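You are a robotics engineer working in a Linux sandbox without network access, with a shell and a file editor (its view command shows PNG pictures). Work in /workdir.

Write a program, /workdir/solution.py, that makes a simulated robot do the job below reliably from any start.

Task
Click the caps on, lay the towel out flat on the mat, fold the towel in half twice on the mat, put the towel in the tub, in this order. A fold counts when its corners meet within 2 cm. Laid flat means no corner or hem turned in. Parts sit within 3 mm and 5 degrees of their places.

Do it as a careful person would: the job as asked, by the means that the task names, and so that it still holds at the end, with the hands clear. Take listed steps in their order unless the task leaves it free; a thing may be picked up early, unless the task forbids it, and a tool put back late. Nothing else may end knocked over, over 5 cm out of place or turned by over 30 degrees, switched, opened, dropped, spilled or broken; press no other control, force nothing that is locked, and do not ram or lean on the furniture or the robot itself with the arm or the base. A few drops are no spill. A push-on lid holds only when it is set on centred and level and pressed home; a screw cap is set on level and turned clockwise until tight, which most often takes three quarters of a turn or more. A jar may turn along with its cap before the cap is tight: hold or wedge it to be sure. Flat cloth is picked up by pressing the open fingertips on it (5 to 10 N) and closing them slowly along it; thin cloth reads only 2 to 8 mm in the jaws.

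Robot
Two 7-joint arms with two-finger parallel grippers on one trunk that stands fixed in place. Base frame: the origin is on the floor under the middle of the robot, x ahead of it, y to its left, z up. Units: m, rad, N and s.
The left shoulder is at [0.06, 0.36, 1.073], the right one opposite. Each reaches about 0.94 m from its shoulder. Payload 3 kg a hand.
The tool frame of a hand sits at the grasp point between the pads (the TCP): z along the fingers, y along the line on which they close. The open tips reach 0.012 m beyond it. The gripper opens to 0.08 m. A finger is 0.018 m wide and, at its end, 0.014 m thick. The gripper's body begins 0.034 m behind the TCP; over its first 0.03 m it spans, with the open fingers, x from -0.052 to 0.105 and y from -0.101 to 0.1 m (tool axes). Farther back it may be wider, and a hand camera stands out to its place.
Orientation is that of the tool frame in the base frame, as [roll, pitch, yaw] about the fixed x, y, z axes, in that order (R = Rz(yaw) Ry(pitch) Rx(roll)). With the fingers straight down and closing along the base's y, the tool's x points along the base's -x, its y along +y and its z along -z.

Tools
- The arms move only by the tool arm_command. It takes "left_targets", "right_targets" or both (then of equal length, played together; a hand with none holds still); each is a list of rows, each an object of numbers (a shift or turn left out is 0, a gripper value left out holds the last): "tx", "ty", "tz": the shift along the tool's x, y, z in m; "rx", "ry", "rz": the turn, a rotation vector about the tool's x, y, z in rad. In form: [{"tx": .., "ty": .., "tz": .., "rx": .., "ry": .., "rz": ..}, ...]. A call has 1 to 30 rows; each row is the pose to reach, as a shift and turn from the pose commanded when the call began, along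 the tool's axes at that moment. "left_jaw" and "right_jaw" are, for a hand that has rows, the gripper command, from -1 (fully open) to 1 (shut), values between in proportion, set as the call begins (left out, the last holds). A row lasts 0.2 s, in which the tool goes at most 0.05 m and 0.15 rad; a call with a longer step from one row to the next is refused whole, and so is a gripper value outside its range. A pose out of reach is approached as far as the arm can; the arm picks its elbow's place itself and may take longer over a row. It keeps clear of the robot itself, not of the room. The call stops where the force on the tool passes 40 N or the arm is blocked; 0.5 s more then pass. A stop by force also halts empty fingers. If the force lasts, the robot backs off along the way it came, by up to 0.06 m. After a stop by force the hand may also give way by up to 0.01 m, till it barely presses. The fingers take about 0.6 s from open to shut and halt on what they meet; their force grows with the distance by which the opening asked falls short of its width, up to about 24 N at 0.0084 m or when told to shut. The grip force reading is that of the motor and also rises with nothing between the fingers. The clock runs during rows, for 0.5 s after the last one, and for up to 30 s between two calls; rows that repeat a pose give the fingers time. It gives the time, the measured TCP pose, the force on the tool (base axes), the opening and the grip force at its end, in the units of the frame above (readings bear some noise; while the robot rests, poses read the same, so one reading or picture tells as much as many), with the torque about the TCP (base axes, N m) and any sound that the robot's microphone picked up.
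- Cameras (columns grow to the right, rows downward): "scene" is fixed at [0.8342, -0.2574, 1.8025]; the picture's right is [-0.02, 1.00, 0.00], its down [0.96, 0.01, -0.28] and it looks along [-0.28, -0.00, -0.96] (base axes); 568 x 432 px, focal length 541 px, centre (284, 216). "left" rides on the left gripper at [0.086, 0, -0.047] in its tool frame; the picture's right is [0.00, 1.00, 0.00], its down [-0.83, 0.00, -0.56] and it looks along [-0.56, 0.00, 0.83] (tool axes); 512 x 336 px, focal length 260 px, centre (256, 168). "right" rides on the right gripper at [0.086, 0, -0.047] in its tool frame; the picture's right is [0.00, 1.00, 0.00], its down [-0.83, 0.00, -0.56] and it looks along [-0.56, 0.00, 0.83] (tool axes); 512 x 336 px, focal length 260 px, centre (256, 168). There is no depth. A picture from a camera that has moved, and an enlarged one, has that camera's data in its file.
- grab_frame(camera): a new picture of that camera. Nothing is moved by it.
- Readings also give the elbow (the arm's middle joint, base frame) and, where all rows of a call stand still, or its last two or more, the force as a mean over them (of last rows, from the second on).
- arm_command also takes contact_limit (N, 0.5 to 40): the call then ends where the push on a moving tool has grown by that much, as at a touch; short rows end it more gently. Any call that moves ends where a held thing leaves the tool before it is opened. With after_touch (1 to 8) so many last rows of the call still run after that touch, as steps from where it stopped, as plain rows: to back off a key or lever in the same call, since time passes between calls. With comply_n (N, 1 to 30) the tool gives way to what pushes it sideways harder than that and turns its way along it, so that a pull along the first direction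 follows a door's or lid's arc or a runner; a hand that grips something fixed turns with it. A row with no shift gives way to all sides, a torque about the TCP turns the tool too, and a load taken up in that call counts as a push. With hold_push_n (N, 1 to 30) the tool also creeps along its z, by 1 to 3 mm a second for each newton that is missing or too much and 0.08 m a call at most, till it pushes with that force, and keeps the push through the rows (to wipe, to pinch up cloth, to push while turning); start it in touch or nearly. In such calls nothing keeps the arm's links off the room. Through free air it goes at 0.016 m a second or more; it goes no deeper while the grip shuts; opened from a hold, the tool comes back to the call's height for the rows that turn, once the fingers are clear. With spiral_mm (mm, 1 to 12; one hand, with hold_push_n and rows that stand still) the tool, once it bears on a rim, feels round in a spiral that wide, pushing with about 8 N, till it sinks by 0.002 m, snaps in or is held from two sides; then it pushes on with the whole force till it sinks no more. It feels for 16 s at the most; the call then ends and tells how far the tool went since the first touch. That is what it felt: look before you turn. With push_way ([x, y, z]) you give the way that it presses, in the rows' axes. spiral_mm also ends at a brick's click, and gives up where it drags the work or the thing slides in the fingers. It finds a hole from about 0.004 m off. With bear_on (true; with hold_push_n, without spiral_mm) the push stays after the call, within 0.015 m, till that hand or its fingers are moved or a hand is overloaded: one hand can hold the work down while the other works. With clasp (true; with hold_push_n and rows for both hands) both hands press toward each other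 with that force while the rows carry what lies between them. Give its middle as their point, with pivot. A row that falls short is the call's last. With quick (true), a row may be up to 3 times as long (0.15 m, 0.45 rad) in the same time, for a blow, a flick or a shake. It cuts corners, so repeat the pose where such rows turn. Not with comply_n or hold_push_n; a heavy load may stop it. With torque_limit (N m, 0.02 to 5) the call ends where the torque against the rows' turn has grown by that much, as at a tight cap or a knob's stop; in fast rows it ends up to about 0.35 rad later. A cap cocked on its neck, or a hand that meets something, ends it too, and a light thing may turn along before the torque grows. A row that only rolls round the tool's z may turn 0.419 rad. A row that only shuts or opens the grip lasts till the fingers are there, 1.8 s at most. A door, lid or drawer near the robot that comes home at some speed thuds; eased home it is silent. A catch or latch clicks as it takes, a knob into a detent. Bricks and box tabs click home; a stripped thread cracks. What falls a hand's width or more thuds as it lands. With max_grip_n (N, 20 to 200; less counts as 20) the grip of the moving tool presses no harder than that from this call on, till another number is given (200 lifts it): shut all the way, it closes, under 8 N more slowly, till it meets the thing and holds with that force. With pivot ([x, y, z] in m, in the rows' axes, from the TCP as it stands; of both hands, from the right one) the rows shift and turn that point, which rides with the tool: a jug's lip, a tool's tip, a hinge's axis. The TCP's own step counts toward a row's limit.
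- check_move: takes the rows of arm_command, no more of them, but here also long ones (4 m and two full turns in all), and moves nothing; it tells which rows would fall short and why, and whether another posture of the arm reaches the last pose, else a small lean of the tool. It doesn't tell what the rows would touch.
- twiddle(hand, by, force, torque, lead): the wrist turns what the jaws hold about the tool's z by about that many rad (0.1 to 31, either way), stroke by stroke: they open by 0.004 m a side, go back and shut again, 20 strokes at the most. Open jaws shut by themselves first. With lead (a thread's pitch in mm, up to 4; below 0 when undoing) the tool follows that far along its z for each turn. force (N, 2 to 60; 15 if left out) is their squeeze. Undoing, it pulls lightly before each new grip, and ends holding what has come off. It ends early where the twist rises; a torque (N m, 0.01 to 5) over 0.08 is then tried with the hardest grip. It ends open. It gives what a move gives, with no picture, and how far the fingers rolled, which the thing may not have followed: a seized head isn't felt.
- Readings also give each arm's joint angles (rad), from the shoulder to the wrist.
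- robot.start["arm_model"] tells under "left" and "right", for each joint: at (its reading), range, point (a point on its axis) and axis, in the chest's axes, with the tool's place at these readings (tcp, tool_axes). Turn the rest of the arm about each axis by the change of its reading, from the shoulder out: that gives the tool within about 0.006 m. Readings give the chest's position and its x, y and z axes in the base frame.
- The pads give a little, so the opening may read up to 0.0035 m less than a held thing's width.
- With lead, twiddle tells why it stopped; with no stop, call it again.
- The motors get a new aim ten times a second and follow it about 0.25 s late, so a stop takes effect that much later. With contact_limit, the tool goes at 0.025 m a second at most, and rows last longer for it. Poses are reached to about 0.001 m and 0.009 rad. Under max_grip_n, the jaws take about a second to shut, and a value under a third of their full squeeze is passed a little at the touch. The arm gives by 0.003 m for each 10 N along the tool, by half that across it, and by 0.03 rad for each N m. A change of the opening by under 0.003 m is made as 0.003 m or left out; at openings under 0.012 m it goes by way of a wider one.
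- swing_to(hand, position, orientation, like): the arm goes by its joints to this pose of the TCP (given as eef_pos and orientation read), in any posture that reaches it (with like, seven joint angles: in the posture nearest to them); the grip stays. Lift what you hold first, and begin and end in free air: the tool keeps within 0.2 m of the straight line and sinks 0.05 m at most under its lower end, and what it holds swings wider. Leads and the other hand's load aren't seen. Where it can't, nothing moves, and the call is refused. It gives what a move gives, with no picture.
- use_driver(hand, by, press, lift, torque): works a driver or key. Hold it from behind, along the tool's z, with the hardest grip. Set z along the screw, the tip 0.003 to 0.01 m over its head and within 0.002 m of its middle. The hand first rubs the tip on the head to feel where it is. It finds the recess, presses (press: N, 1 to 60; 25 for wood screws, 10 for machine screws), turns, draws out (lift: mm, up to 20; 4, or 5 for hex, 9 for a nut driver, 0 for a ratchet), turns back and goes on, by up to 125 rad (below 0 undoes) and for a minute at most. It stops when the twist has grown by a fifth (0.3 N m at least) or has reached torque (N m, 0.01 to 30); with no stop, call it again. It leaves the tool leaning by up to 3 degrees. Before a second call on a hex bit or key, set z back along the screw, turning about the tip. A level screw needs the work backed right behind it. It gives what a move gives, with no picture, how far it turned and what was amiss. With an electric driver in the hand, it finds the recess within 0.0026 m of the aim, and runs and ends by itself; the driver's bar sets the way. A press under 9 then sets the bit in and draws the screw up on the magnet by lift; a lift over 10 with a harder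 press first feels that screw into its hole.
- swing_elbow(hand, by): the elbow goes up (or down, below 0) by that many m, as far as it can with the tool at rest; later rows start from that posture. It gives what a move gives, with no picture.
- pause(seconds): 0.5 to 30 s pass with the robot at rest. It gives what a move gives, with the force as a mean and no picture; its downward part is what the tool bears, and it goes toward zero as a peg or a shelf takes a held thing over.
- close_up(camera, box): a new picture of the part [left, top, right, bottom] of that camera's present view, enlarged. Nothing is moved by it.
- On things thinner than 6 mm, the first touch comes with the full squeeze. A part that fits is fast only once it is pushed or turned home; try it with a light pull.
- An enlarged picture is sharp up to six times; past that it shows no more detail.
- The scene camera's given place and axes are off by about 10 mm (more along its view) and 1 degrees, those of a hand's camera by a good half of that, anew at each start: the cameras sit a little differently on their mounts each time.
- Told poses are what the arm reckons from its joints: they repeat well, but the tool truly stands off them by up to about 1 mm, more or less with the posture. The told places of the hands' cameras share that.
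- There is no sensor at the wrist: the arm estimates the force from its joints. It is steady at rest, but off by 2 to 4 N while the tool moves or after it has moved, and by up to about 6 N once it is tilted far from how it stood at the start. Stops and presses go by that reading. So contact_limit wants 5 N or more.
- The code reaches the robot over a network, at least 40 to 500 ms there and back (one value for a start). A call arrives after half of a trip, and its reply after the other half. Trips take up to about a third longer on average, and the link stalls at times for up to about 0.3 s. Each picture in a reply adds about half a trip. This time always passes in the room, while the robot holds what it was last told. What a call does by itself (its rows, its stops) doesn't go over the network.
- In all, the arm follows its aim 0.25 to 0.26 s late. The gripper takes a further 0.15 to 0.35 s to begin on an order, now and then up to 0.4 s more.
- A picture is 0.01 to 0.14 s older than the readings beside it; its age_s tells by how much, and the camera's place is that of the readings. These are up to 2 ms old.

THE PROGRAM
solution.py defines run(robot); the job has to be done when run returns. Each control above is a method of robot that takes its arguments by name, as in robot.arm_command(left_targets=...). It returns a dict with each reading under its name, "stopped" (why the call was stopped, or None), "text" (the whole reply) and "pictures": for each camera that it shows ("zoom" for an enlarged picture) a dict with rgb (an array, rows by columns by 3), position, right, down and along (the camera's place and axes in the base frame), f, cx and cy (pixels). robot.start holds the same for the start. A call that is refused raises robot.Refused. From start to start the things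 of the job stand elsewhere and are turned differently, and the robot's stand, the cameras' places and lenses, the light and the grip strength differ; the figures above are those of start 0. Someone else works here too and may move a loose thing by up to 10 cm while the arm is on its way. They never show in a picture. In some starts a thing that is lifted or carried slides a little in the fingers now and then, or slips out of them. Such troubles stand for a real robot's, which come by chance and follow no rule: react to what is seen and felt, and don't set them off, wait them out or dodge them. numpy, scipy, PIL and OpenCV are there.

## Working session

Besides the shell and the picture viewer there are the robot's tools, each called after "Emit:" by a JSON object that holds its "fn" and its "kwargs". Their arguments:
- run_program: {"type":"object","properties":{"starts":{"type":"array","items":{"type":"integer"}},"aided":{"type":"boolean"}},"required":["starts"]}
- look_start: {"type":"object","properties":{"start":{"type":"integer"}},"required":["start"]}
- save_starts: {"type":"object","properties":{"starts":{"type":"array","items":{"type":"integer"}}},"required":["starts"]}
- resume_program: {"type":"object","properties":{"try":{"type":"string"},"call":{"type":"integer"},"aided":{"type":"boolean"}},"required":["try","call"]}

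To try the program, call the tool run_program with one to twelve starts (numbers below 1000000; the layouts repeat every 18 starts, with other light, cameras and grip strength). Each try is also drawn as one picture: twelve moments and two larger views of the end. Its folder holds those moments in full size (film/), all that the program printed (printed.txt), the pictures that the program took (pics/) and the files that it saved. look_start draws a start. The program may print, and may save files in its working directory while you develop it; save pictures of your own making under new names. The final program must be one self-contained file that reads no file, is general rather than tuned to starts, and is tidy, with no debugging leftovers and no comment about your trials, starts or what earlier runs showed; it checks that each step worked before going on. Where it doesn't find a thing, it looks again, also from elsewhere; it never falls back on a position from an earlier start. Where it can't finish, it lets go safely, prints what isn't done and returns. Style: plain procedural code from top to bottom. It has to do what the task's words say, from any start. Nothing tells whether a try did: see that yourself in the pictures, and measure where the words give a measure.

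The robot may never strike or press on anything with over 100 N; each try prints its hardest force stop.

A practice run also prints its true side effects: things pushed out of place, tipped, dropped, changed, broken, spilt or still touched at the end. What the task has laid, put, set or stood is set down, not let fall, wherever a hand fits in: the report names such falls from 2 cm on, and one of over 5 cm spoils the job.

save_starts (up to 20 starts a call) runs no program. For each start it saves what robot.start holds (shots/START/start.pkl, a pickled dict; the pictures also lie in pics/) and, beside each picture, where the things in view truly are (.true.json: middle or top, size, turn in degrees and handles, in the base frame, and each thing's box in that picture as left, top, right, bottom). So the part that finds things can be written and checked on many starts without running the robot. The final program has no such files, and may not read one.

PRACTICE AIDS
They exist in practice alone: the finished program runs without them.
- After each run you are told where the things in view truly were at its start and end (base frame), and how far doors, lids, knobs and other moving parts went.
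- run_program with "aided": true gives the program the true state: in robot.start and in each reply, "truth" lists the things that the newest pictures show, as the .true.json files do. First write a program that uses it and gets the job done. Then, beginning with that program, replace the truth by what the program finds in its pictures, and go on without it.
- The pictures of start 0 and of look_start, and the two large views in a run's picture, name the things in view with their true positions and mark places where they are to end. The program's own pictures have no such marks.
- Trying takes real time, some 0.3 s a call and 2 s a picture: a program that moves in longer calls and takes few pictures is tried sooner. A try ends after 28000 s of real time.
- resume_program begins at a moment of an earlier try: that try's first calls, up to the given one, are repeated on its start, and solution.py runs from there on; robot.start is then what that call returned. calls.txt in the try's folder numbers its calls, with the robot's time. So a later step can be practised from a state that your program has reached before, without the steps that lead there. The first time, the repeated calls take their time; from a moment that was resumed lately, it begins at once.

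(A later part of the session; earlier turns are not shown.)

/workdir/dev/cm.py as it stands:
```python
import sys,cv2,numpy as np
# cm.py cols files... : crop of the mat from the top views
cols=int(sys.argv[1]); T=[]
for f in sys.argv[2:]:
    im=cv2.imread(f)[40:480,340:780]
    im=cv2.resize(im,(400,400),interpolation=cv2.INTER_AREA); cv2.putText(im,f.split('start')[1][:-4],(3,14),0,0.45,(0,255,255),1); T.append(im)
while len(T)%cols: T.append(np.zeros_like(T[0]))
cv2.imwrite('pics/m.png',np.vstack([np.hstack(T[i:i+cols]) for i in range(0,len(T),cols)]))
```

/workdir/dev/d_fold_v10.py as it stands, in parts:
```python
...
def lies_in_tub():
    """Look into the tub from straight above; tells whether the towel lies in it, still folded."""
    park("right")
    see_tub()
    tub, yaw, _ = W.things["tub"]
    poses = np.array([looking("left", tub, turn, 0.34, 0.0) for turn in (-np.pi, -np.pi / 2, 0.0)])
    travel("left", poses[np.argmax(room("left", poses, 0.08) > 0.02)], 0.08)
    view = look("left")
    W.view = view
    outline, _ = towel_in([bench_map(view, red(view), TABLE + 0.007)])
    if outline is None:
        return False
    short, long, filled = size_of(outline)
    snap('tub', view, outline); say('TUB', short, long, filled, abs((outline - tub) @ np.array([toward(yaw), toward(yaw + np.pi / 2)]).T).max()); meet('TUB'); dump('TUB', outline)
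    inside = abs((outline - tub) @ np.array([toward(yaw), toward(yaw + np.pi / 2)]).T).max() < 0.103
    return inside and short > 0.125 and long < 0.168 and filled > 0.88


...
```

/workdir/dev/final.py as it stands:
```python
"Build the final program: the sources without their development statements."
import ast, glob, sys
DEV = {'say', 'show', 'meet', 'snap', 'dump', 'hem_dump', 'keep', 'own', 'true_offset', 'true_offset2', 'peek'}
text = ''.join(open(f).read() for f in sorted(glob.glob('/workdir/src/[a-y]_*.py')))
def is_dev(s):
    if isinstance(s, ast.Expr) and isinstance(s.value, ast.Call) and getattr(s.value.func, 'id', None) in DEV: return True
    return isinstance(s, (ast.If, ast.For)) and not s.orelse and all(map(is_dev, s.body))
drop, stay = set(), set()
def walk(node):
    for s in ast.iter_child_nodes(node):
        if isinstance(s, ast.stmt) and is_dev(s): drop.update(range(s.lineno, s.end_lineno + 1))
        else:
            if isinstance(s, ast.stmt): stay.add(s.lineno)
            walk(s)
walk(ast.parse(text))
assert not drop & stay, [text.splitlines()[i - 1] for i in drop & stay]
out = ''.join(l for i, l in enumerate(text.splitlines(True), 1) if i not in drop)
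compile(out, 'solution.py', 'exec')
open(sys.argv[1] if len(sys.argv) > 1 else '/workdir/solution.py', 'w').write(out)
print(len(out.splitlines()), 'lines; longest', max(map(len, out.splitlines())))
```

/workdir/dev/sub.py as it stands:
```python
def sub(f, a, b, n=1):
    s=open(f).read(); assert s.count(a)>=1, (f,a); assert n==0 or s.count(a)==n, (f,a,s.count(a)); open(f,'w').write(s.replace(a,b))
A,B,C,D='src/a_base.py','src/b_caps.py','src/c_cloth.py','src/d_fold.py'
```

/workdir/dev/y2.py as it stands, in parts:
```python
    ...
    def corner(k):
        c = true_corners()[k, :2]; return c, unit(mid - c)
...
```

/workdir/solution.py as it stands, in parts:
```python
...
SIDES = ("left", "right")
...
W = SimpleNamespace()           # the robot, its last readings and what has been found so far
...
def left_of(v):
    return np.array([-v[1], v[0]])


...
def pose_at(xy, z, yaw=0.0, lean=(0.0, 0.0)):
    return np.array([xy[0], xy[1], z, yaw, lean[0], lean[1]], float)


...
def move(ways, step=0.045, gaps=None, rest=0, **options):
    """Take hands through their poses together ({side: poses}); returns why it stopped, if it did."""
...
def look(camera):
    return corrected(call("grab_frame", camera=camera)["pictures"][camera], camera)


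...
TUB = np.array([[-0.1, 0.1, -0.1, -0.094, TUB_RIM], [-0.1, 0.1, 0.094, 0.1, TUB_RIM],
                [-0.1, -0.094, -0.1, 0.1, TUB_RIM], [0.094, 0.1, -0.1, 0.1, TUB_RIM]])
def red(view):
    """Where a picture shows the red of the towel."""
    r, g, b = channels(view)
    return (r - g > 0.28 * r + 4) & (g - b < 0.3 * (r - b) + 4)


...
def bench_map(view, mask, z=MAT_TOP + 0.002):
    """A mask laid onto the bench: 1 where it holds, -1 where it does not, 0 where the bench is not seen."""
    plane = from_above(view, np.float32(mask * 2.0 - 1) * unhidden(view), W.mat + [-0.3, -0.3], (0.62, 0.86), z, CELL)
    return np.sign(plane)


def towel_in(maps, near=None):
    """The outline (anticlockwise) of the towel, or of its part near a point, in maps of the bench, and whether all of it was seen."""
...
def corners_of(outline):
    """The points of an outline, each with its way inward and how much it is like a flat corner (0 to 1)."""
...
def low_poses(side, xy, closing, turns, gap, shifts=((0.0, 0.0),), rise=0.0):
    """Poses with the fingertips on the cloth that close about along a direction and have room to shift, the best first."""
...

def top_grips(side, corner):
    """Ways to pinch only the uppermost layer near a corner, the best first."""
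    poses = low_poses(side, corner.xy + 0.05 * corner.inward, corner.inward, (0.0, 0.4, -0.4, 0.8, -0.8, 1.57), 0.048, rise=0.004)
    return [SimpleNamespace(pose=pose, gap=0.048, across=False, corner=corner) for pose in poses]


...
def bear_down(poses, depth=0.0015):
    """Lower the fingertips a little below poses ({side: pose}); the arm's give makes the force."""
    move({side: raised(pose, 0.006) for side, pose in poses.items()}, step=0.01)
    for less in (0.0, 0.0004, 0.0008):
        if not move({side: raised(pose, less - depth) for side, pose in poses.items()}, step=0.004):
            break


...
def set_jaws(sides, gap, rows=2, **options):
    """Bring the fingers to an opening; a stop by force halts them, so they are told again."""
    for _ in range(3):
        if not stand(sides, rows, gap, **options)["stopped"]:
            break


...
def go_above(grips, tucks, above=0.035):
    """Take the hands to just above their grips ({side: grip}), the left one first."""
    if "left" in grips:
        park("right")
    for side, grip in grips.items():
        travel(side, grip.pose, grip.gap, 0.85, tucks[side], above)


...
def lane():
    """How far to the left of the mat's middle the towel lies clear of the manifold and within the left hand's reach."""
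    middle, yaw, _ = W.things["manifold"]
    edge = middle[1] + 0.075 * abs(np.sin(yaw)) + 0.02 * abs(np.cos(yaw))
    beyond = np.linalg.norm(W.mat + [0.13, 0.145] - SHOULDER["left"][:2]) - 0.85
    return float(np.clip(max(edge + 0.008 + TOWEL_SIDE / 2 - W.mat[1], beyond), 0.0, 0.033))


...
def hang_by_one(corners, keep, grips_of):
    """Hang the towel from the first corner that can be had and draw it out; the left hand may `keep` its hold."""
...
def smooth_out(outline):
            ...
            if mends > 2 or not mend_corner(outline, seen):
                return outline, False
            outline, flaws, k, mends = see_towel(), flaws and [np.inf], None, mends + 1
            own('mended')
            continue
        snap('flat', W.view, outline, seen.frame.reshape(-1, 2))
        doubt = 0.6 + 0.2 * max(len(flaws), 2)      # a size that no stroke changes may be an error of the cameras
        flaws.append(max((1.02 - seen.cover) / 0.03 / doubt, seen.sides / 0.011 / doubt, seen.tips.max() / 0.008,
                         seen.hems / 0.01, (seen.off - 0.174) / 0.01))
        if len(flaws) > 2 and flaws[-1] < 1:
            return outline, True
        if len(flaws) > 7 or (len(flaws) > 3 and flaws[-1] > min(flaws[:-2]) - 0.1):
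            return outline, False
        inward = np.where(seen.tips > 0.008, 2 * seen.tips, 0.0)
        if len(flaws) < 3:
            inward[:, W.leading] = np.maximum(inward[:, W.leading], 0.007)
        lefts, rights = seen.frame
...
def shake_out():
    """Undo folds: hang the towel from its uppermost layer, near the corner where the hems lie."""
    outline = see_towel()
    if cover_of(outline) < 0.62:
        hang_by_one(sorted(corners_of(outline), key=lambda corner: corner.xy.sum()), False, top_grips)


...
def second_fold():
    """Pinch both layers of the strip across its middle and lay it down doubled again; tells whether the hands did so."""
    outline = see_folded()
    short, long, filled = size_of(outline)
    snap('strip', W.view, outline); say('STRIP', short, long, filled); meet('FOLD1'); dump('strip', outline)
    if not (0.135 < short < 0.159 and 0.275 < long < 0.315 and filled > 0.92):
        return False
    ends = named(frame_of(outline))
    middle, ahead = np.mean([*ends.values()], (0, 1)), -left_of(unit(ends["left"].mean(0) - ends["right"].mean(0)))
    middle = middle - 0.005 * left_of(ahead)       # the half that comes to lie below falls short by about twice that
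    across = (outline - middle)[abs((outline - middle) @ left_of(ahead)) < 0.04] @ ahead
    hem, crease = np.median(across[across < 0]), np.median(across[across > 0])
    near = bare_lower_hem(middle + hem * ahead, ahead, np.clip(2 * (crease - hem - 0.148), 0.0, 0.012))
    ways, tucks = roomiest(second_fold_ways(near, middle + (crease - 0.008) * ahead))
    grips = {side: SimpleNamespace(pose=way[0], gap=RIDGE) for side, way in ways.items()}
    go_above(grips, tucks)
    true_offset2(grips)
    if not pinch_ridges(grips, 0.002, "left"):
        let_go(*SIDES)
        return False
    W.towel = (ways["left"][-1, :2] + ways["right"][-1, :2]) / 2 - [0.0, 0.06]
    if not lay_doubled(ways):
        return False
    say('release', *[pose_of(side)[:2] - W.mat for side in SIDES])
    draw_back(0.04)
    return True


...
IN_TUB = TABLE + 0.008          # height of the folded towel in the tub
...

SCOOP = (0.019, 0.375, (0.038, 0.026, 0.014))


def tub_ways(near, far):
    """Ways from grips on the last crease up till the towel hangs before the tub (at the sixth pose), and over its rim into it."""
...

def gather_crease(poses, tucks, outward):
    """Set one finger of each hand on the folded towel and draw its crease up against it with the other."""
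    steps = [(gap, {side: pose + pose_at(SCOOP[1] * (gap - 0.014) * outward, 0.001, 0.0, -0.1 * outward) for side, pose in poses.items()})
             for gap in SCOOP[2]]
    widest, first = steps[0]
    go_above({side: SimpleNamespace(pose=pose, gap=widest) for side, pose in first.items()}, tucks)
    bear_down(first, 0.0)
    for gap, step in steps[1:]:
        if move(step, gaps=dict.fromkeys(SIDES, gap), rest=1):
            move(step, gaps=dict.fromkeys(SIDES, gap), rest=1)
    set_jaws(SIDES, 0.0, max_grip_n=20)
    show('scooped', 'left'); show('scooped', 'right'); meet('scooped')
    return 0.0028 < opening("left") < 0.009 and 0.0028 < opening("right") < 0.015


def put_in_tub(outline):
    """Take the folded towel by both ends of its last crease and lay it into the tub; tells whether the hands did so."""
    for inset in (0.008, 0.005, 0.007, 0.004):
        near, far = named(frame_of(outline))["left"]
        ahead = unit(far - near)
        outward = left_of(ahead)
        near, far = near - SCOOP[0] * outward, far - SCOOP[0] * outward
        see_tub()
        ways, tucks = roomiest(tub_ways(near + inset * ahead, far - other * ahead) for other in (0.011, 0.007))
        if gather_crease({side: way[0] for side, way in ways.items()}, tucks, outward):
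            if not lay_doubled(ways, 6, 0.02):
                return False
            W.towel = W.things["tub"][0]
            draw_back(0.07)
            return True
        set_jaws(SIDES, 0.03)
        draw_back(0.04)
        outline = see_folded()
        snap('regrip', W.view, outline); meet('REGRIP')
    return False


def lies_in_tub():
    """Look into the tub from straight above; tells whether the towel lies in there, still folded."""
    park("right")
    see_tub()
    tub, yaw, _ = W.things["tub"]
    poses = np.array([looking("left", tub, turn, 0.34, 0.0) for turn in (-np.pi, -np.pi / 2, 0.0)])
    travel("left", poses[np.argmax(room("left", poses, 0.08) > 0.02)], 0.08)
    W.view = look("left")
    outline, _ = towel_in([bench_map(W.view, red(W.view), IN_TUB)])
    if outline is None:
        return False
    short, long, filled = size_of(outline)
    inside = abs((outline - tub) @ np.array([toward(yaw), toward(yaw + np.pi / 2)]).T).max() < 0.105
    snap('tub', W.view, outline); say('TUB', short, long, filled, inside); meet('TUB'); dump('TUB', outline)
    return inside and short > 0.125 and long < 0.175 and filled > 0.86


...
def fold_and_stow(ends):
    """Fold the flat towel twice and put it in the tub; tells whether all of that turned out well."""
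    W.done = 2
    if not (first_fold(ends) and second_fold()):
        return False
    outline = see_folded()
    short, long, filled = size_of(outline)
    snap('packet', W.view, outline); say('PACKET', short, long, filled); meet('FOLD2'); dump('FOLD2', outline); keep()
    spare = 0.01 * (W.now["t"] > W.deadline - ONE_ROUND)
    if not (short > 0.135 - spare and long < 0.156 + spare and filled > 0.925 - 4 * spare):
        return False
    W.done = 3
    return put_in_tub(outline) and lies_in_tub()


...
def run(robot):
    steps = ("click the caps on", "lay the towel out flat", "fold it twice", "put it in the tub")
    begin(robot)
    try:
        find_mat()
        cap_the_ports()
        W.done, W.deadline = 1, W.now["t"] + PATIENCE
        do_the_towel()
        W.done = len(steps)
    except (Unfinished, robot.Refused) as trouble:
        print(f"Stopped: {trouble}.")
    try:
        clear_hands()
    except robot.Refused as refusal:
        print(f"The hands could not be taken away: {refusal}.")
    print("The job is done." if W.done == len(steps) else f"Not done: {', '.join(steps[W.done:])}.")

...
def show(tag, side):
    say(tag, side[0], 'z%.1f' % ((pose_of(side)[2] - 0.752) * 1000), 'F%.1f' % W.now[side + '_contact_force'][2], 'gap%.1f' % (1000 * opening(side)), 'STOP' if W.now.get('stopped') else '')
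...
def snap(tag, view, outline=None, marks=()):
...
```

View /workdir/pics/m.png

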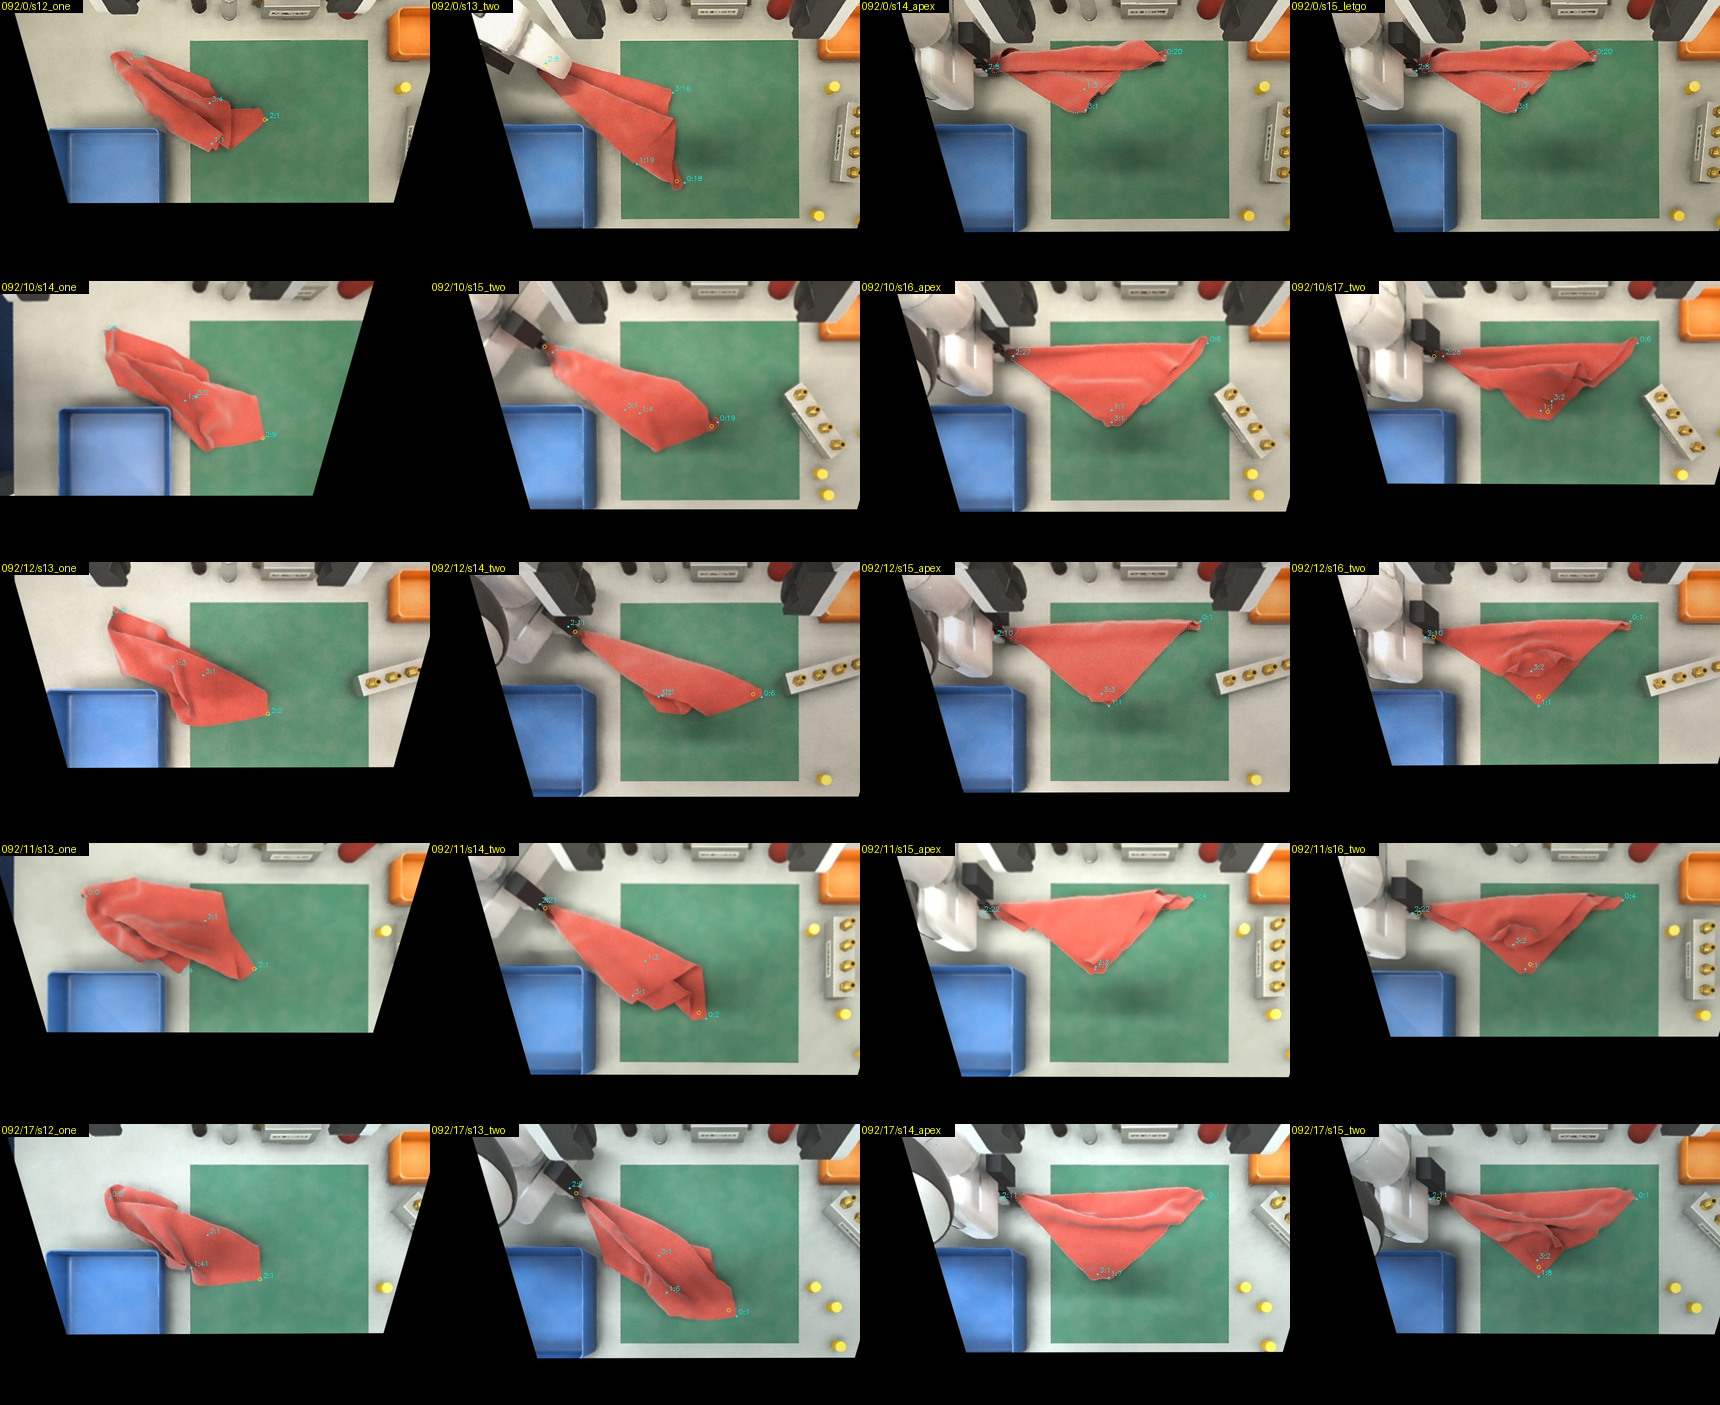

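```bash
cd /workdir; for d in runs/06[6-9]_* runs/07[0-5]_*; do [ -f $d/notes.txt ] || continue; n=$(grep -c "TUB" $d/notes.txt); [ $n = 0 ] && continue; echo "-- $d"; sed -n '/FOLD2/,$p' $d/notes.txt | grep -v "POSTURE\|room\|tub \[" | cut -d']' -f2- | cut -c1-75 | tr '\n' '|' | cut -c1-620; echo; done 2>/dev/null | head -70; awk '/^def tub_ways/,/^def lies_in_tub/' $(ls -d runs/074_* | head -1)/solution.py | head -70
```

```text
-- runs/066_start0
 FOLD2 (0.15,0.151,0.9452)| FOLD2 MAX17 -151,-66,7 -149,-72,3 -143,-68,3 -151,-55,2| pinch X [3. 2.] 0 lean0.0 r z5.4 F3.1 gap3.4 | A MAX25 -146,-65,24 -145,-66,28 -142,-69,12 -151,-55,6| shift -0.01696| ridge 2.5 l z7.3 F4.0 gap4.8 | D MAX24 -146,-65,24 -145,-66,27 -142,-69,11 -151,-55,6| over MAX217 21,272,220 22,271,223 26,287,6 -11,389,96| in MAX227 -172,272,37 -172,271,41 45,327,4 -52,338,5| TUB (0.183,0.2513,0.6655)| TUB MAX243 -194,282,9 -188,281,8 45,327,4 -52,338,6| pinch R [ 13. -11.] 0 lean0.0 l z7.4 F6.3 gap3.1 | SEEN 0.327 [292. 277. 217. 111.] [99.  4. 25. 16.] bow 72.2| pinch X [-1. -1.] 0 lean0.2 

-- runs/066_start1
 FOLD2 (0.15,0.1531,0.9054)| FOLD2 MAX17 -143,-69,5 -143,-72,3 -140,-68,2 -143,-55,2| pinch X [1. 2.] 0 lean0.0 r z4.8 F4.3 gap4.1 | A MAX23 -128,-52,14 -144,-65,26 -143,-65,3 -140,-57,5| shift -0.009311| ridge 2.5 l z5.9 F4.8 gap4.0 | D MAX24 -127,-52,15 -142,-66,26 -144,-64,3 -140,-57,5| over MAX212 32,273,208 16,262,219 14,264,197 -7,415,74| in MAX207 -161,274,27 -178,264,38 -178,262,15 -17,391,5| TUB (0.1654,0.1734,0.8357)| TUB MAX219 -171,255,7 -190,257,5 -172,252,5 -16,391,5| pinch R [-3.  1.] 0 lean0.1 l z9.4 F6.1 gap2.2 | SEEN 0.320 [363. 219. 105. 150.] [11. 16.  7. 34.] bow 34.2| pinch X [ 0. -1.] 0 lea

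-- runs/066_start13
 FOLD2 (0.153,0.158,0.9129)| FOLD2 MAX41 -155,-68,10 -154,-73,9 -153,-69,7 -157,-32,2| NO ROOM 0.001887| pinch X [3. 5.] 0 lean0.1 r z4.0 F3.3 gap4.2 | A MAX49 -146,-63,40 -148,-70,33 -147,-73,15 -156,-33,2| shift -0.01879| ridge 2.5 l z6.2 F4.8 gap9.8 | D MAX50 -146,-63,40 -148,-71,33 -145,-74,15 -157,-32,2| over MAX178 -32,271,236 -35,263,228 -31,259,211 -19,413,133| in MAX173 -172,270,55 -175,263,47 -171,259,30 -96,412,7| TUB (0.1565,0.1585,0.8233)| TUB MAX172 -197,274,21 -195,281,9 -172,262,15 -95,413,7|

-- runs/066_start14
 FOLD2 (0.154,0.1547,0.9252)| FOLD2 MAX17 -153,-64,8 -148,-71,3 -149,-68,2 -151,-54,3| pinch X [1. 4.] 0 lean0.0 r z1.5 F0.5 gap5.6 | A MAX33 -143,-62,44 -146,-62,22 -142,-59,11 -135,-50,21| shift -0.0066| ridge 2.5 l z6.8 F8.3 gap2.5 | D MAX32 -140,-64,44 -146,-62,23 -142,-59,12 -135,-50,22| over MAX39 -26,268,244 -35,264,216 -31,266,205 -23,275,215| in MAX38 -167,269,62 -174,265,35 -170,267,24 -162,276,34| TUB (0.1495,0.1562,0.9161)| TUB MAX28 -170,254,27 -177,262,15 -174,258,11 -179,272,7|

-- runs/066_start16
 FOLD2 (0.1503,0.1517,0.9366)| FOLD2 MAX14 -144,-70,12 -144,-73,7 -141,-68,5 -144,-59,5| pinch X [-0.  3.] 0 lean0.1 r z5.9 F5.4 gap4.2 | A MAX23 -143,-72,23 -145,-72,19 -145,-69,7 -144,-58,4| shift -0.01475| ridge 2.5 l z5.8 F6.3 gap4.9 | D MAX25 -144,-73,24 -146,-72,19 -146,-70,8 -144,-58,4| over MAX192 12,268,220 10,269,212 13,271,200 -5,409,90| in MAX215 -179,268,38 -180,269,30 -177,271,19 -56,443,54| TUB (0.1361,0.2225,0.7283)| TUB MAX221 -190,270,16 -188,273,9 -179,276,7 -56,442,57|

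-- runs/066_start17
 FOLD2 (0.1505,0.1573,0.9436)| FOLD2 MAX28 -140,-73,13 -147,-74,3 -143,-71,2 -147,-48,2| pinch X [-1.  1.] 0 lean0.0 r z1.2 F0.1 gap4.7 | A MAX35 -142,-69,32 -138,-65,15 -137,-62,9 -127,-47,9| shift -0.01133| ridge 2.5 l z6.5 F4.9 gap2.9 | D MAX35 -143,-69,33 -139,-65,15 -138,-63,9 -128,-47,9| over MAX223 19,257,225 23,261,208 24,263,201 -16,428,86| in MAX177 -174,256,44 -169,260,27 -168,262,21 -115,421,13| TUB (0.1423,0.189,0.7663)| TUB MAX176 -180,256,14 -179,268,5 -173,272,5 -116,420,15|

-- runs/066_start4
 FOLD2 (0.1509,0.1566,0.927)| FOLD2 MAX26 -98,-59,9 -100,-62,3 -94,-57,2 -89,-38,2| NO ROOM -0.002995| pinch X [1. 0.] 0 lean0.0 r z1.9 F1.5 gap4.0 | A MAX35 -93,-54,33 -93,-53,17 -84,-45,20 -73,-40,7| tight way -0.009361| REFUSED 0 it found no way there; nothing moved| REFUSED 0.04 it found no way there; nothing moved| ODD  ['left hand out of reach, approached as far as the arm can: row 1 (ro| ODD  ['left hand out of reach, approached as far as the arm can: row 1 (ro| shift -0.001494| ODD  ['left hand out of reach, approached as far as the arm can: row 1 (ro| ridge 2.5 l z5.5 F2.8 gap5.2 | D MAX35 -93,-54,33 -93

-- runs/066_start5
 FOLD2 (0.152,0.1538,0.9307)| FOLD2 MAX42 -150,-67,5 -149,-72,3 -150,-68,2 -147,-30,2| pinch X [-3.  3.] 0 lean0.0 r z4.7 F3.9 gap4.5 | A MAX40 -152,-63,27 -146,-62,25 -152,-67,2 -145,-29,6| shift -0.007957| ridge 2.5 l z6.5 F4.0 gap2.2 | D MAX43 -152,-64,27 -146,-62,26 -153,-65,3 -146,-28,4| over MAX237 -46,271,222 -39,272,220 38,244,1 -38,436,77| in MAX206 -184,270,40 -176,271,38 19,251,8 -43,411,5| TUB (0.1864,0.2248,0.7054)| TUB MAX215 -196,276,29 -190,276,5 17,250,8 -43,411,5| pinch R [0. 0.] 0 lean0.0 l z8.2 F7.8 gap9.0 | SEEN 0.346 [274. 255. 127. 161.] [57.  5. 16. 40.] bow 37.3| pinch X [-1. -0.] 0 lean0

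-- runs/066_start8
 FOLD2 (0.1449,0.1624,0.8875)| FOLD2 MAX61 -106,-51,2 -98,-38,3 -114,-34,2 -102,10,2| pinch X [12. -1.] 0 lean0.0 r z3.0 F4.0 gap4.0 | A MAX62 -105,-52,11 -94,-43,8 -107,-43,2 -102,10,2| shift 0.001774| ridge 2.5 l z7.7 F7.5 gap6.2 | D MAX62 -106,-52,11 -94,-43,8 -107,-43,2 -101,10,2| over MAX175 26,257,203 35,268,201 32,271,175 44,410,118| in MAX188 -167,258,24 -158,268,22 -166,269,5 -68,417,7| TUB (0.15,0.164,0.8505)| TUB MAX192 -164,251,6 -161,267,5 -178,275,5 -66,417,6|

-- runs/067_start14
 FOLD2 (0.1586,0.1591,0.9052)| FOLD2 MAX30 -151,-17,5 -151,-19,2 -134,-42,3 -137,-31,2| regrip [-0.142  0.113] [-0.017  0.117]| fin l z14.0 F5.6 gap3.3 | fin r z13.4 F2.9 gap3.0 | fin MAX34 -144,-9,6 -143,-13,4 -131,-41,3 -137,-31,2| hung MAX44 -170,249,80 -165,254,73 -154,250,39 -155,254,43| laid MAX24 -172,250,7 -168,250,6 -163,249,5 -165,273,5| TUB (0.147,0.156,0.9289)| TUB MAX24 -174,251,7 -169,250,6 -165,249,5 -166,273,5| pinch R [-0. -2.] 0 lean0.0 l z8.8 F6.1 gap3.4 | tail 0.2452 0.8044 0.2682| pair (2,1) ((1.047,-3.477),0,<x=(-0.1,0.14) y=0.08 lean=0.45 turned=F back| pinch X [ 9. 13.] 0 lean0.4 r z6.6 F2

-- runs/067_start7
 FOLD2 (0.1608,0.1655,0.8651)| FOLD2 MAX38 -161,-17,6 -163,-16,2 -137,-45,2 -144,-27,4| regrip [-0.137  0.114] [-0.022  0.107]| fin l z12.0 F2.3 gap2.1 | fin r z12.9 F4.7 gap4.2 | fin MAX53 -169,0,4 -163,-11,2 -136,-42,2 -144,-27,5| hung MAX107 -175,254,79 -124,218,38 -92,210,26 -149,265,46| laid MAX86 -176,255,5 -129,229,17 -98,229,31 -123,277,15| ODD  ['right hand out of reach, approached as far as the arm can: row 5 (r| TUB (0.1676,0.1765,0.8051)| TUB MAX84 -175,256,5 -129,229,13 -99,229,29 -124,276,15|

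def tub_ways(near, far):
    """Ways from grips on the standing crease up beside the tub (to the fourth pose), and over its rim down into it."""
    tub, yaw, _ = W.things["tub"]
    span, angle, onward = np.linalg.norm(near - far), heading(far - near) + np.pi, toward(yaw + np.pi / 2)
    steps = [((near + far) / 2, TOUCH + z, span, angle) for z in (0.007, 0.08, 0.19)]
    return abreast(steps + [(tub + y * onward, TOUCH + z, span, np.pi + yaw) for y, z in W.tubway])


def put_in_tub(outline):
    """Take the folded towel by its last crease, which still stands up, and lay it into the tub; tells whether the hands did so."""
    near, far = named(frame_of(outline))["left"]
    ahead = unit(far - near)
    see_tub()
    ways, tucks = roomiest(tub_ways(near + inset * ahead - 0.005 * left_of(ahead), far - inset * ahead - 0.005 * left_of(ahead))
                           for inset in (0.014, 0.01))
    say('regrip', *[way[0, :2] - W.mat for way in ways.values()])
    go_above({side: SimpleNamespace(pose=way[0], gap=0.044) for side, way in ways.items()}, tucks, 0.045)
    move({side: way[0] for side, way in ways.items()}, step=0.01)
    set_jaws(SIDES, 0.0, max_grip_n=20); show('fin', 'left'); show('fin', 'right'); meet('fin')
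    if not all(map(holds_cloth, SIDES)):
        let_go(*SIDES)
        return False
    if not lay_doubled(ways):
        return False
    W.towel = W.things["tub"][0]
    if W.tip:
        ends, onward = {side: way[-1] for side, way in ways.items()}, left_of(toward(W.things["tub"][1]))
        move({side: raised(end, 0.035) for side, end in ends.items()}, step=0.02)
        move({side: end + pose_at(-0.024 * onward, 0.035) for side, end in ends.items()}, gaps=dict.fromkeys(SIDES, 0.0), rest=3)
        move({side: end + [pose_at(-0.024 * onward, 0.002), pose_at(0.008 * onward, 0.002)] for side, end in ends.items()}, step=0.015)
    draw_back(0.07)
    return True


def see_in_tub():
    """The outline of the towel in the tub, seen from straight above, or None."""
    park("right")
    poses = np.array([looking("left", W.things["tub"][0], yaw, 0.34, 0.0) for yaw in (-np.pi, -np.pi / 2, 0.0)])
    travel("left", poses[np.argmax(room("left", poses, 0.08) > 0.02)], 0.08)
    view = look("left"); W.view = view
    return towel_in([bench_map(view, red(view), TABLE + 0.007)])[0]

# ---------------------------------------------------------------- development only
import time, json, pickle, os
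np.set_printoptions(precision=4, suppress=True, linewidth=200)
class Log:
    def __init__(self, robot):
        self.r = robot; self.start = robot.start; self.Refused = robot.Refused; self.n = 0
        self.put('start', {}, robot.start)
    def put(self, name, kw, r):
        with open('log.jsonl', 'a') as f:
            f.write(json.dumps({'n': self.n, 'call': name, 'kw': kw, 'r': {k: v for k, v in r.items() if k not in ('pictures', 'text')}}, default=lambda o: np.asarray(o).tolist()) + '\n')
        if name == 'swing_to' and abs(np.array(r[kw['hand'] + '_joint angles']) - kw['like']).max() > 0.1: say('POSTURE', np.round(kw['like'], 2), np.round(r[kw['hand'] + '_joint angles'], 2))
        odd = [f'{k}: {v}' for k, v in r.items() if 'reach' in k or 'short' in k]
        if name != 'check_move' and ((r.get('stopped') and 'contact_limit' not in kw) or odd): say('ODD', (r.get('stopped') or '')[11:75], str(odd)[:90] if odd else '')
    def __getattr__(self, name):
        def f(**kw):
            r = getattr(self.r, name)(**kw); self.n += 1; self.put(name, kw, r); return r
        return f
def tidy(x):
    if isinstance(x, SimpleNamespace): return '<' + ' '.join(f'{k}={tidy(v)}' for k, v in vars(x).items()) + '>'
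    if isinstance(x, (tuple, list)): return '(' + ','.join(str(tidy(v)) for v in x) + ')'
    if isinstance(x, (bool, np.bool_)): return 'TF'[not x]
    if isinstance(x, (float, np.floating)): return '%.4g' % x
    if isinstance(x, np.ndarray): return np.round(x, 3)
    return x
def guarded(job):
    import traceback
    try: job()
    except Unfinished as e: say('UNFINISHED', e)
```

```bash
cd /workdir && for s in 51 0 11 13 39 43 5 17 2; do echo "-- $s"; grep -h "scooped [lr]" runs/092_start$s/notes.txt | cut -d']' -f2 | tr '\n' '|'; echo; done; python3 - <<'EOF'
import json
for s in (51, 11, 0):
    L = [json.loads(l) for l in open(f'runs/092_start{s}/log.jsonl')]
    n = {51: 308, 11: 200, 0: 194}[s]
    for e in L[n - 5:n + 1]:
        r = e['r']; print(s, e['n'], e['call'], round(r['t'], 1), *[(side[0], [round(v * 1000, 1) for v in r[side + '_eef_pos']], [round(v, 1) for v in r[side + '_contact_force']], round(r[side + '_finger_gap'] * 1000, 1)) for side in ('left', 'right')])
EOF
python3 dev/cm.py 4 runs/092_start51/s*packet.jpg runs/092_start51/s*regrip.jpg runs/092_start11/s11_packet.jpg
```

```text
-- 51
 scooped l z5.6 F4.7 gap5.3 | scooped r z5.5 F6.8 gap2.2 | scooped l z5.5 F4.8 gap5.0 | scooped r z5.2 F4.1 gap2.2 | scooped l z6.2 F1.9 gap5.0 | scooped r z7.4 F12.3 gap5.0 |
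-- 0
 scooped l z5.7 F3.4 gap6.1 | scooped r z6.5 F4.2 gap4.4 |
-- 11
 scooped l z5.6 F5.9 gap6.4 | scooped r z5.3 F3.0 gap6.6 |
-- 13
 scooped l z5.8 F3.7 gap4.9 | scooped r z5.9 F3.5 gap3.2 |
-- 39
 scooped l z5.6 F3.4 gap5.0 | scooped r z5.6 F2.9 gap10.7 |
-- 43
 scooped l z5.6 F5.4 gap5.2 | scooped r z6.0 F4.3 gap9.6 |
-- 5
 scooped l z5.5 F3.7 gap4.8 | scooped r z5.5 F2.5 gap10.1 |
-- 17
 scooped l z5.4 F5.2 gap5.8 | scooped r z6.5 F6.6 gap4.0 |
-- 2
 scooped l z5.7 F3.9 gap9.3 | scooped r z5.6 F3.7 gap9.7 | scooped l z5.1 F2.8 gap4.2 | scooped r z5.3 F4.1 gap10.1 |
51 303 arm_command 553.1 ('l', [397.2, -246.6, 792.4], [-2.0, 0.5, -0.8], 31.6) ('r', [528.1, -253.0, 792.9], [0.9, -0.8, 0.4], 32.2)
51 304 arm_command 554.4 ('l', [397.3, -246.8, 764.0], [-0.9, -0.6, -0.7], 31.6) ('r', [529.4, -253.1, 762.8], [-0.6, 0.1, 1.6], 32.2)
51 305 arm_command 555.5 ('l', [397.4, -246.7, 758.5], [-0.9, 0.1, 2.3], 31.9) ('r', [529.2, -253.1, 758.8], [2.4, -0.7, 2.3], 32.2)
51 306 arm_command 557.2 ('l', [397.0, -252.5, 757.9], [-2.1, 2.8, 4.4], 23.2) ('r', [527.8, -257.7, 758.2], [1.1, 5.1, 3.8], 23.6)
51 307 arm_command 558.4 ('l', [397.8, -260.6, 757.8], [-0.6, 1.5, 5.8], 13.6) ('r', [528.1, -267.1, 757.7], [-0.9, 5.3, 5.2], 13.9)
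51 308 arm_command 560.6 ('l', [397.5, -261.1, 757.6], [-0.7, 0.9, 4.7], 5.3) ('r', [528.2, -267.3, 757.5], [0.0, 3.2, 6.8], 2.2)
11 195 arm_command 326.8 ('l', [447.0, -96.5, 793.2], [0.4, 0.7, -1.7], 32.4) ('r', [574.0, -105.2, 793.0], [-0.3, 0.2, -0.5], 32.0)
11 196 arm_command 328.1 ('l', [445.7, -97.6, 763.0], [-0.2, -0.5, 0.0], 32.4) ('r', [573.4, -105.9, 763.9], [0.2, 0.1, 0.1], 32.0)
11 197 arm_command 329.1 ('l', [446.1, -96.6, 758.3], [-0.5, 0.0, 3.1], 32.4) ('r', [573.6, -105.1, 758.4], [-0.6, -0.4, 3.6], 31.8)
11 198 arm_command 330.5 ('l', [444.5, -103.3, 758.4], [-1.3, 1.4, 5.5], 23.2) ('r', [572.6, -111.9, 758.0], [-0.3, 1.9, 3.5], 23.0)
11 199 arm_command 332.0 ('l', [445.4, -112.1, 757.7], [-3.3, 1.3, 3.7], 13.4) ('r', [573.0, -119.0, 757.4], [0.0, 3.4, 3.7], 14.0)
11 200 arm_command 337.8 ('l', [445.8, -111.7, 757.6], [-1.5, -0.4, 5.9], 6.4) ('r', [573.2, -119.1, 757.3], [0.6, 2.7, 3.0], 6.6)
0 189 arm_command 341.4 ('l', [499.8, -147.6, 792.8], [0.2, 0.7, -1.9], 31.6) ('r', [628.8, -149.8, 792.5], [2.1, -1.3, 1.8], 31.6)
0 190 arm_command 342.8 ('l', [499.0, -148.3, 763.9], [0.3, 1.1, -1.6], 31.6) ('r', [627.7, -149.7, 763.8], [0.8, -0.4, 1.4], 31.6)
0 191 arm_command 343.9 ('l', [499.3, -147.9, 758.5], [-0.2, -0.2, 0.6], 31.6) ('r', [628.8, -149.0, 758.1], [-1.8, 0.9, 3.9], 31.3)
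0 192 arm_command 345.7 ('l', [498.4, -154.3, 758.0], [0.3, 3.0, 3.4], 23.1) ('r', [628.5, -156.6, 758.0], [-0.6, -1.3, 5.3], 22.4)
0 193 arm_command 347.3 ('l', [499.8, -162.0, 757.7], [-0.6, 3.6, 3.5], 13.6) ('r', [628.6, -162.3, 757.4], [0.7, 3.0, 4.5], 13.9)
0 194 arm_command 349.0 ('l', [500.1, -161.9, 757.7], [-0.3, 2.3, 3.4], 6.1) ('r', [629.2, -162.8, 758.5], [2.2, 1.9, 4.2], 4.4)
```

View /workdir/pics/m.png

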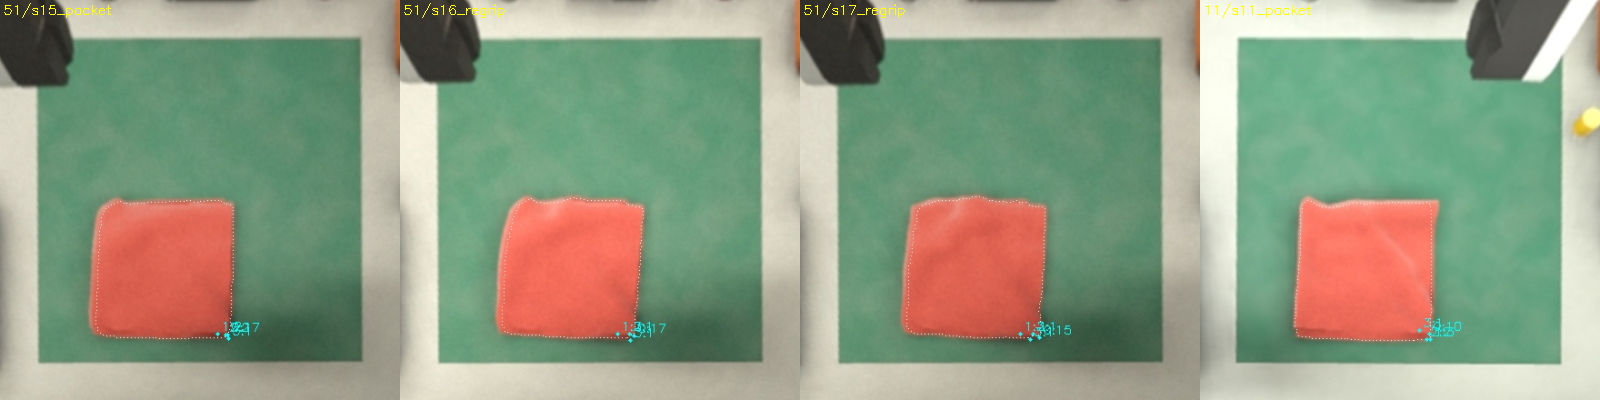

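```bash
cd /workdir && cat > /tmp/e3.py <<'EOF'
exec(open('dev/sub.py').read())
import re
t = open(D).read()
a, b = t.index('def gather_crease'), t.index("    show('scooped', 'left')")
t = t[:a] + '''def gather_crease(poses, tucks, outward):
    """Set one finger of each hand on the folded towel and draw its crease up against it with the other.

    The hands follow their closing jaws, so that the finger on the towel does not drag the uppermost layer.
    """
    steps = {gap: {side: pose + pose_at(0.62 * max(gap - 0.006, 0.0) * outward, 0.001, 0.0, -0.1 * outward)
                   for side, pose in poses.items()} for gap in (0.034, 0.027, 0.02, 0.013, 0.0)}
    first = steps.pop(0.034)
    go_above({side: SimpleNamespace(pose=pose, gap=0.034) for side, pose in first.items()}, tucks)
    bear_down(first, 0.0)
    for gap, step in steps.items():
        for _ in range(2):
            if not move(step, step=0.003, gaps=dict.fromkeys(SIDES, gap), rest=1, max_grip_n=200 if gap else 20):
                break
    set_jaws(SIDES, 0.0, max_grip_n=20)
''' + t[b:]
open(D, 'w').write(t)
sub(D, '''SCOOP = (0.019, 0.375, (0.038, 0.026, 0.014))


''', '')
sub(D, "near, far = near - SCOOP[0] * outward, far - SCOOP[0] * outward", "near, far = near - 0.0225 * outward, far - 0.0225 * outward")
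sub(D, "middle = middle - 0.005 * left_of(ahead)       # the half", "middle = middle - 0.0065 * left_of(ahead)      # the half")
sub(D, "long < 0.156 + spare and filled > 0.925 - 4 * spare", "long < 0.1585 + spare and filled > 0.92 - 4 * spare")
sub(D, '''    W.view = look("left")
    outline, _ = towel_in([bench_map(W.view, red(W.view), IN_TUB)])''', '''    view = look("left")
    outline, _ = towel_in([bench_map(view, red(view), IN_TUB)])''')
sub(D, "snap('tub', W.view, outline)", "snap('tub', view, outline)")
sub(D, "    except (Unfinished, robot.Refused) as trouble:\n", "    except Exception as trouble:        # whatever has gone wrong, the hands still have to let go\n")
sub(C, "(seen.off - 0.174) / 0.01))", "(seen.off - 0.172 - lane() / 3) / 0.012 / doubt))")
sub(C, '''def top_grips(side, corner):
    """Ways to pinch only the uppermost layer near a corner, the best first."""
    poses = low_poses(side, corner.xy + 0.05 * corner.inward, corner.inward, (0.0, 0.4, -0.4, 0.8, -0.8, 1.57), 0.048, rise=0.004)''',
'''def top_grips(side, corner, inset=0.05):
    """Ways to pinch only the uppermost layer, some way in from a corner, the best first."""
    xy = corner.xy + inset * corner.inward
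    poses = low_poses(side, xy, corner.inward, (0.0, 0.4, -0.4, 0.8, -0.8, 1.57), 0.048, rise=0.004)''')
sub(C, '''    """Undo folds: hang the towel from its uppermost layer, near the corner where the hems lie."""''',
'''    """Undo folds: hang the towel from its uppermost layer, far enough from the hems to leave the corners uncreased."""''')
sub(C, '''        hang_by_one(sorted(corners_of(outline), key=lambda corner: corner.xy.sum()), False, top_grips)''',
'''        corners = sorted(corners_of(outline), key=lambda corner: corner.xy.sum())
        hang_by_one(corners, False, lambda side, corner: top_grips(side, corner, 0.085))''')
EOF
python3 /tmp/e3.py && python3 dev/final.py && awk 'length > 120 {print FNR": "length": "$0}' solution.py
```

```text
1862 lines; longest 156
122: 123:         change = np.linalg.solve(slopes @ slopes.transpose(0, 2, 1) + 2e-5 * np.eye(7), slopes @ errors[..., None])[..., 0]
302: 127:     """Take a hand to a pose by its joints, so that the arm ends in a known posture; if need be, a little further out first."""
817: 134:     """The outline (anticlockwise) of the towel, or of its part near a point, in maps of the bench, and whether all of it was seen."""
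842: 124:             (p, a, first), (q, b, second) = (line_through(outline[(i + way * np.arange(8, 45)) % count]) for way in (1, -1))
859: 125:             (middle, along, stray), tucked = line_through(fold), np.linalg.norm(fold - crossing(before, after), axis=1).min()
860: 129:             flaws = np.array([before[1] @ after[1] / 0.3, max(before[2], after[2]) / 0.002, stray / 0.003, along @ inward / 0.5])
862: 129:                 found.append(SimpleNamespace(xy=middle, inward=unit(inward + left_of(along)), tucked=tucked, flaw=flaws @ flaws))
899: 122:     """The map of the towel in a new picture of a hand's camera; a wide view also tells if the manifold has been moved."""
912: 122:     return W.mat - 0.3 + CELL * np.argwhere(inner & (np.hypot(*np.gradient(cv2.GaussianBlur(light, (0, 0), 0.8))) > 0.03))
925: 121:         aim = np.clip(W.towel + [0.02, 0.08 * (-1) ** turn], W.mat - [0.2, 0.15], W.mat + [0.15, 0.03 if held else 0.36])
995: 123:     """Poses with the fingertips on the cloth that close about along a direction and have room to shift, the best first."""
997: 123:     for turn, half, lean in itertools.product(turns, (0.5, -0.5), (0.0, 0.1, -0.1, 0.2, -0.2, 0.4, -0.4, 0.6, -0.6, -0.8)):
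999: 121:         poses.append(pose_at(xy - 0.004 * lean * toward(yaw), TOUCH + rise + 0.005 * abs(lean), yaw, lean * toward(yaw)))
1152: 125:     poses = low_poses(side, xy, left_of(shift), (0.0, 0.4, -0.4, 0.8, -0.8, 1.2, -1.2, 1.57), 0.0, [(0.0, 0.0), shift], rise)
1164: 132:     plan = plan_hands(options, [None], lambda grips, _: {side: [grip.pose, grip.pose + grip.shift] for side, grip in grips.items()})
1277: 122:         steps = [(xy + out * (np.linalg.norm(left - right) / 2 - style.slack) * toward(np.pi / 2 + angle * (1 - part)), z,
1280: 156:         steps += [(xy + [0, out * (span - style.turned * (0.019 - 0.012 * part ** 3)) / 2], z, hung + part ** 3 * turn, (0, -out * style.lean * (1 - part)))
1297: 123:     """Ways to draw the towel onto the mat when it hangs by its far or near hem, first those that keep the same face up."""
1314: 127:             move({side: here[side] - pose_at(INWARD[side] * more / 2, 0.0) for side in SIDES}, step=0.004, contact_limit=limit)
1327: 124:             pairs.append(SimpleNamespace(left=a, right=b, far=far, merit=merit + 0.8 * (far == rather_far and angle < 0.8)))
1338: 122:     """Grips for the right hand on the far hem beside a corner: hung from there, the upper layer ends in a free corner."""
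1342: 124:         if min(cv2.pointPolygonTest(np.float32(outline), tuple(xy + way * 0.032 * along), True) for way in (-1, 1)) > 0.007:
1350: 122:     Between two corners it is first stretched to their `length`. If it comes to lie doubled, the left hand keeps its hold.
1374: 135:     if carry({side: way[1] for side, way in ways.items()}, rest=3) and carry({side: way[2:] for side, way in ways.items()}, step=0.03):
1380: 122:     options = {"left": [] if holds_cloth("left") else grips_at("left", pair.left), "right": grips_at("right", pair.right)}
1402: 125:         tip, shift = outline[np.argmin(np.linalg.norm(outline - corner - 0.03 * out, axis=1))], centring * line + slack * out
1403: 123:         options[side] = spreads_at(side, tip - 0.036 * out, shift, 0.018 * out) + presses_at(side, tip - 0.05 * out, shift)
1410: 132:     if distances.min() < 0.025 and any(tip.angle < 1.94 and np.linalg.norm(tip.xy - corner) < 0.045 for tip in corners_of(outline)):
1412: 125:     first, second = (line_through(outline[(distances.argmin() + way * np.arange(12, 45)) % len(outline)]) for way in (1, -1))
1445: 123:     """Draw the diagonals of a spread towel taut in turn while that helps; returns its outline and whether it lies flat."""
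1468: 122:         if not draw_apart(outline, lefts[k], rights[1 - k], (inward[0, k], inward[1, 1 - k]), 0.018 * (seen.off > 0.178)):
1481: 123:     if any(hang_by_hem(pair) for pair in pairs if last != "one" or (pair.right.square > 0.3 and cover_of(outline) > 0.55)):
1486: 123:                                              for end in tucked_corners(outline) if np.linalg.norm(end.xy - tail.xy) < 0.04]
1493: 124:     """The outline's points, first those likeliest to be corners of the towel itself, and whether one may be a clean corner.
1499: 122:         return sorted(corners, key=lambda corner: -np.sqrt(corner.square) - 20 * np.linalg.norm(corner.xy - W.head)), True
1568: 136:     move({side: [raised(pose, height), within_reach(side, pose + pose_at(0.04 * unit(pose[:2] - here[OTHER[side]][:2]), height + 0.04))]
1574: 123:     """Hang the towel by its crease (with the first poses), lay it down and open the fingers; tells whether that worked."""
1584: 123:     """From grips on both side hems up till the halves hang together (at the fourth pose), and down away from the robot."""
1591: 128:                                               z + grip.pose[2] - TOUCH, grip.pose[3] - part * angle, (1 - part) * grip.pose[4:])
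1602: 126:     """Places where the hands can end the first fold with the towel clear of the manifold and within the left hand's reach."""
1613: 123:     """Shift a grip along its closing line, half way to the towel's middle as the camera of the hand above it sees that."""
1648: 126:     return {side: np.array([within_reach(side, pose_at(xy, z + 0.002, in_yaw_range(side, xy, heading(inward)), LEAN * inward))
1655: 125:     """The first of several pairs of ways on which the arms have room, or else the roomiest, and the elbows' tucks for it."""
1660: 130:             tried.append((way_room(ways, {side: posture(side, ways[side][0], tucks[side])[0][0] for side in SIDES}), ways, tucks))
1667: 124:     """Ways from grips on the middle of the strip's hems and of its crease up (to the fourth pose), and down to the left."""
1670: 126:     for x, back, end in itertools.product(strip_x() + np.array([0.0, -0.03, 0.03]), (0.125, 0.1, 0.075), (0.1, 0.078, 0.056)):
1680: 129:         pixels = project(view, np.c_[xy + aside * left_of(ahead) + np.outer(along, ahead), np.full(len(along), MAT_TOP + 0.002)])
1711: 121:     """Pinch both layers of the strip across its middle and lay it down doubled again; tells whether the hands did so."""
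1744: 130:     """Ways from grips on the last crease up till the towel hangs before the tub (at the sixth pose), and over its rim into it."""
```

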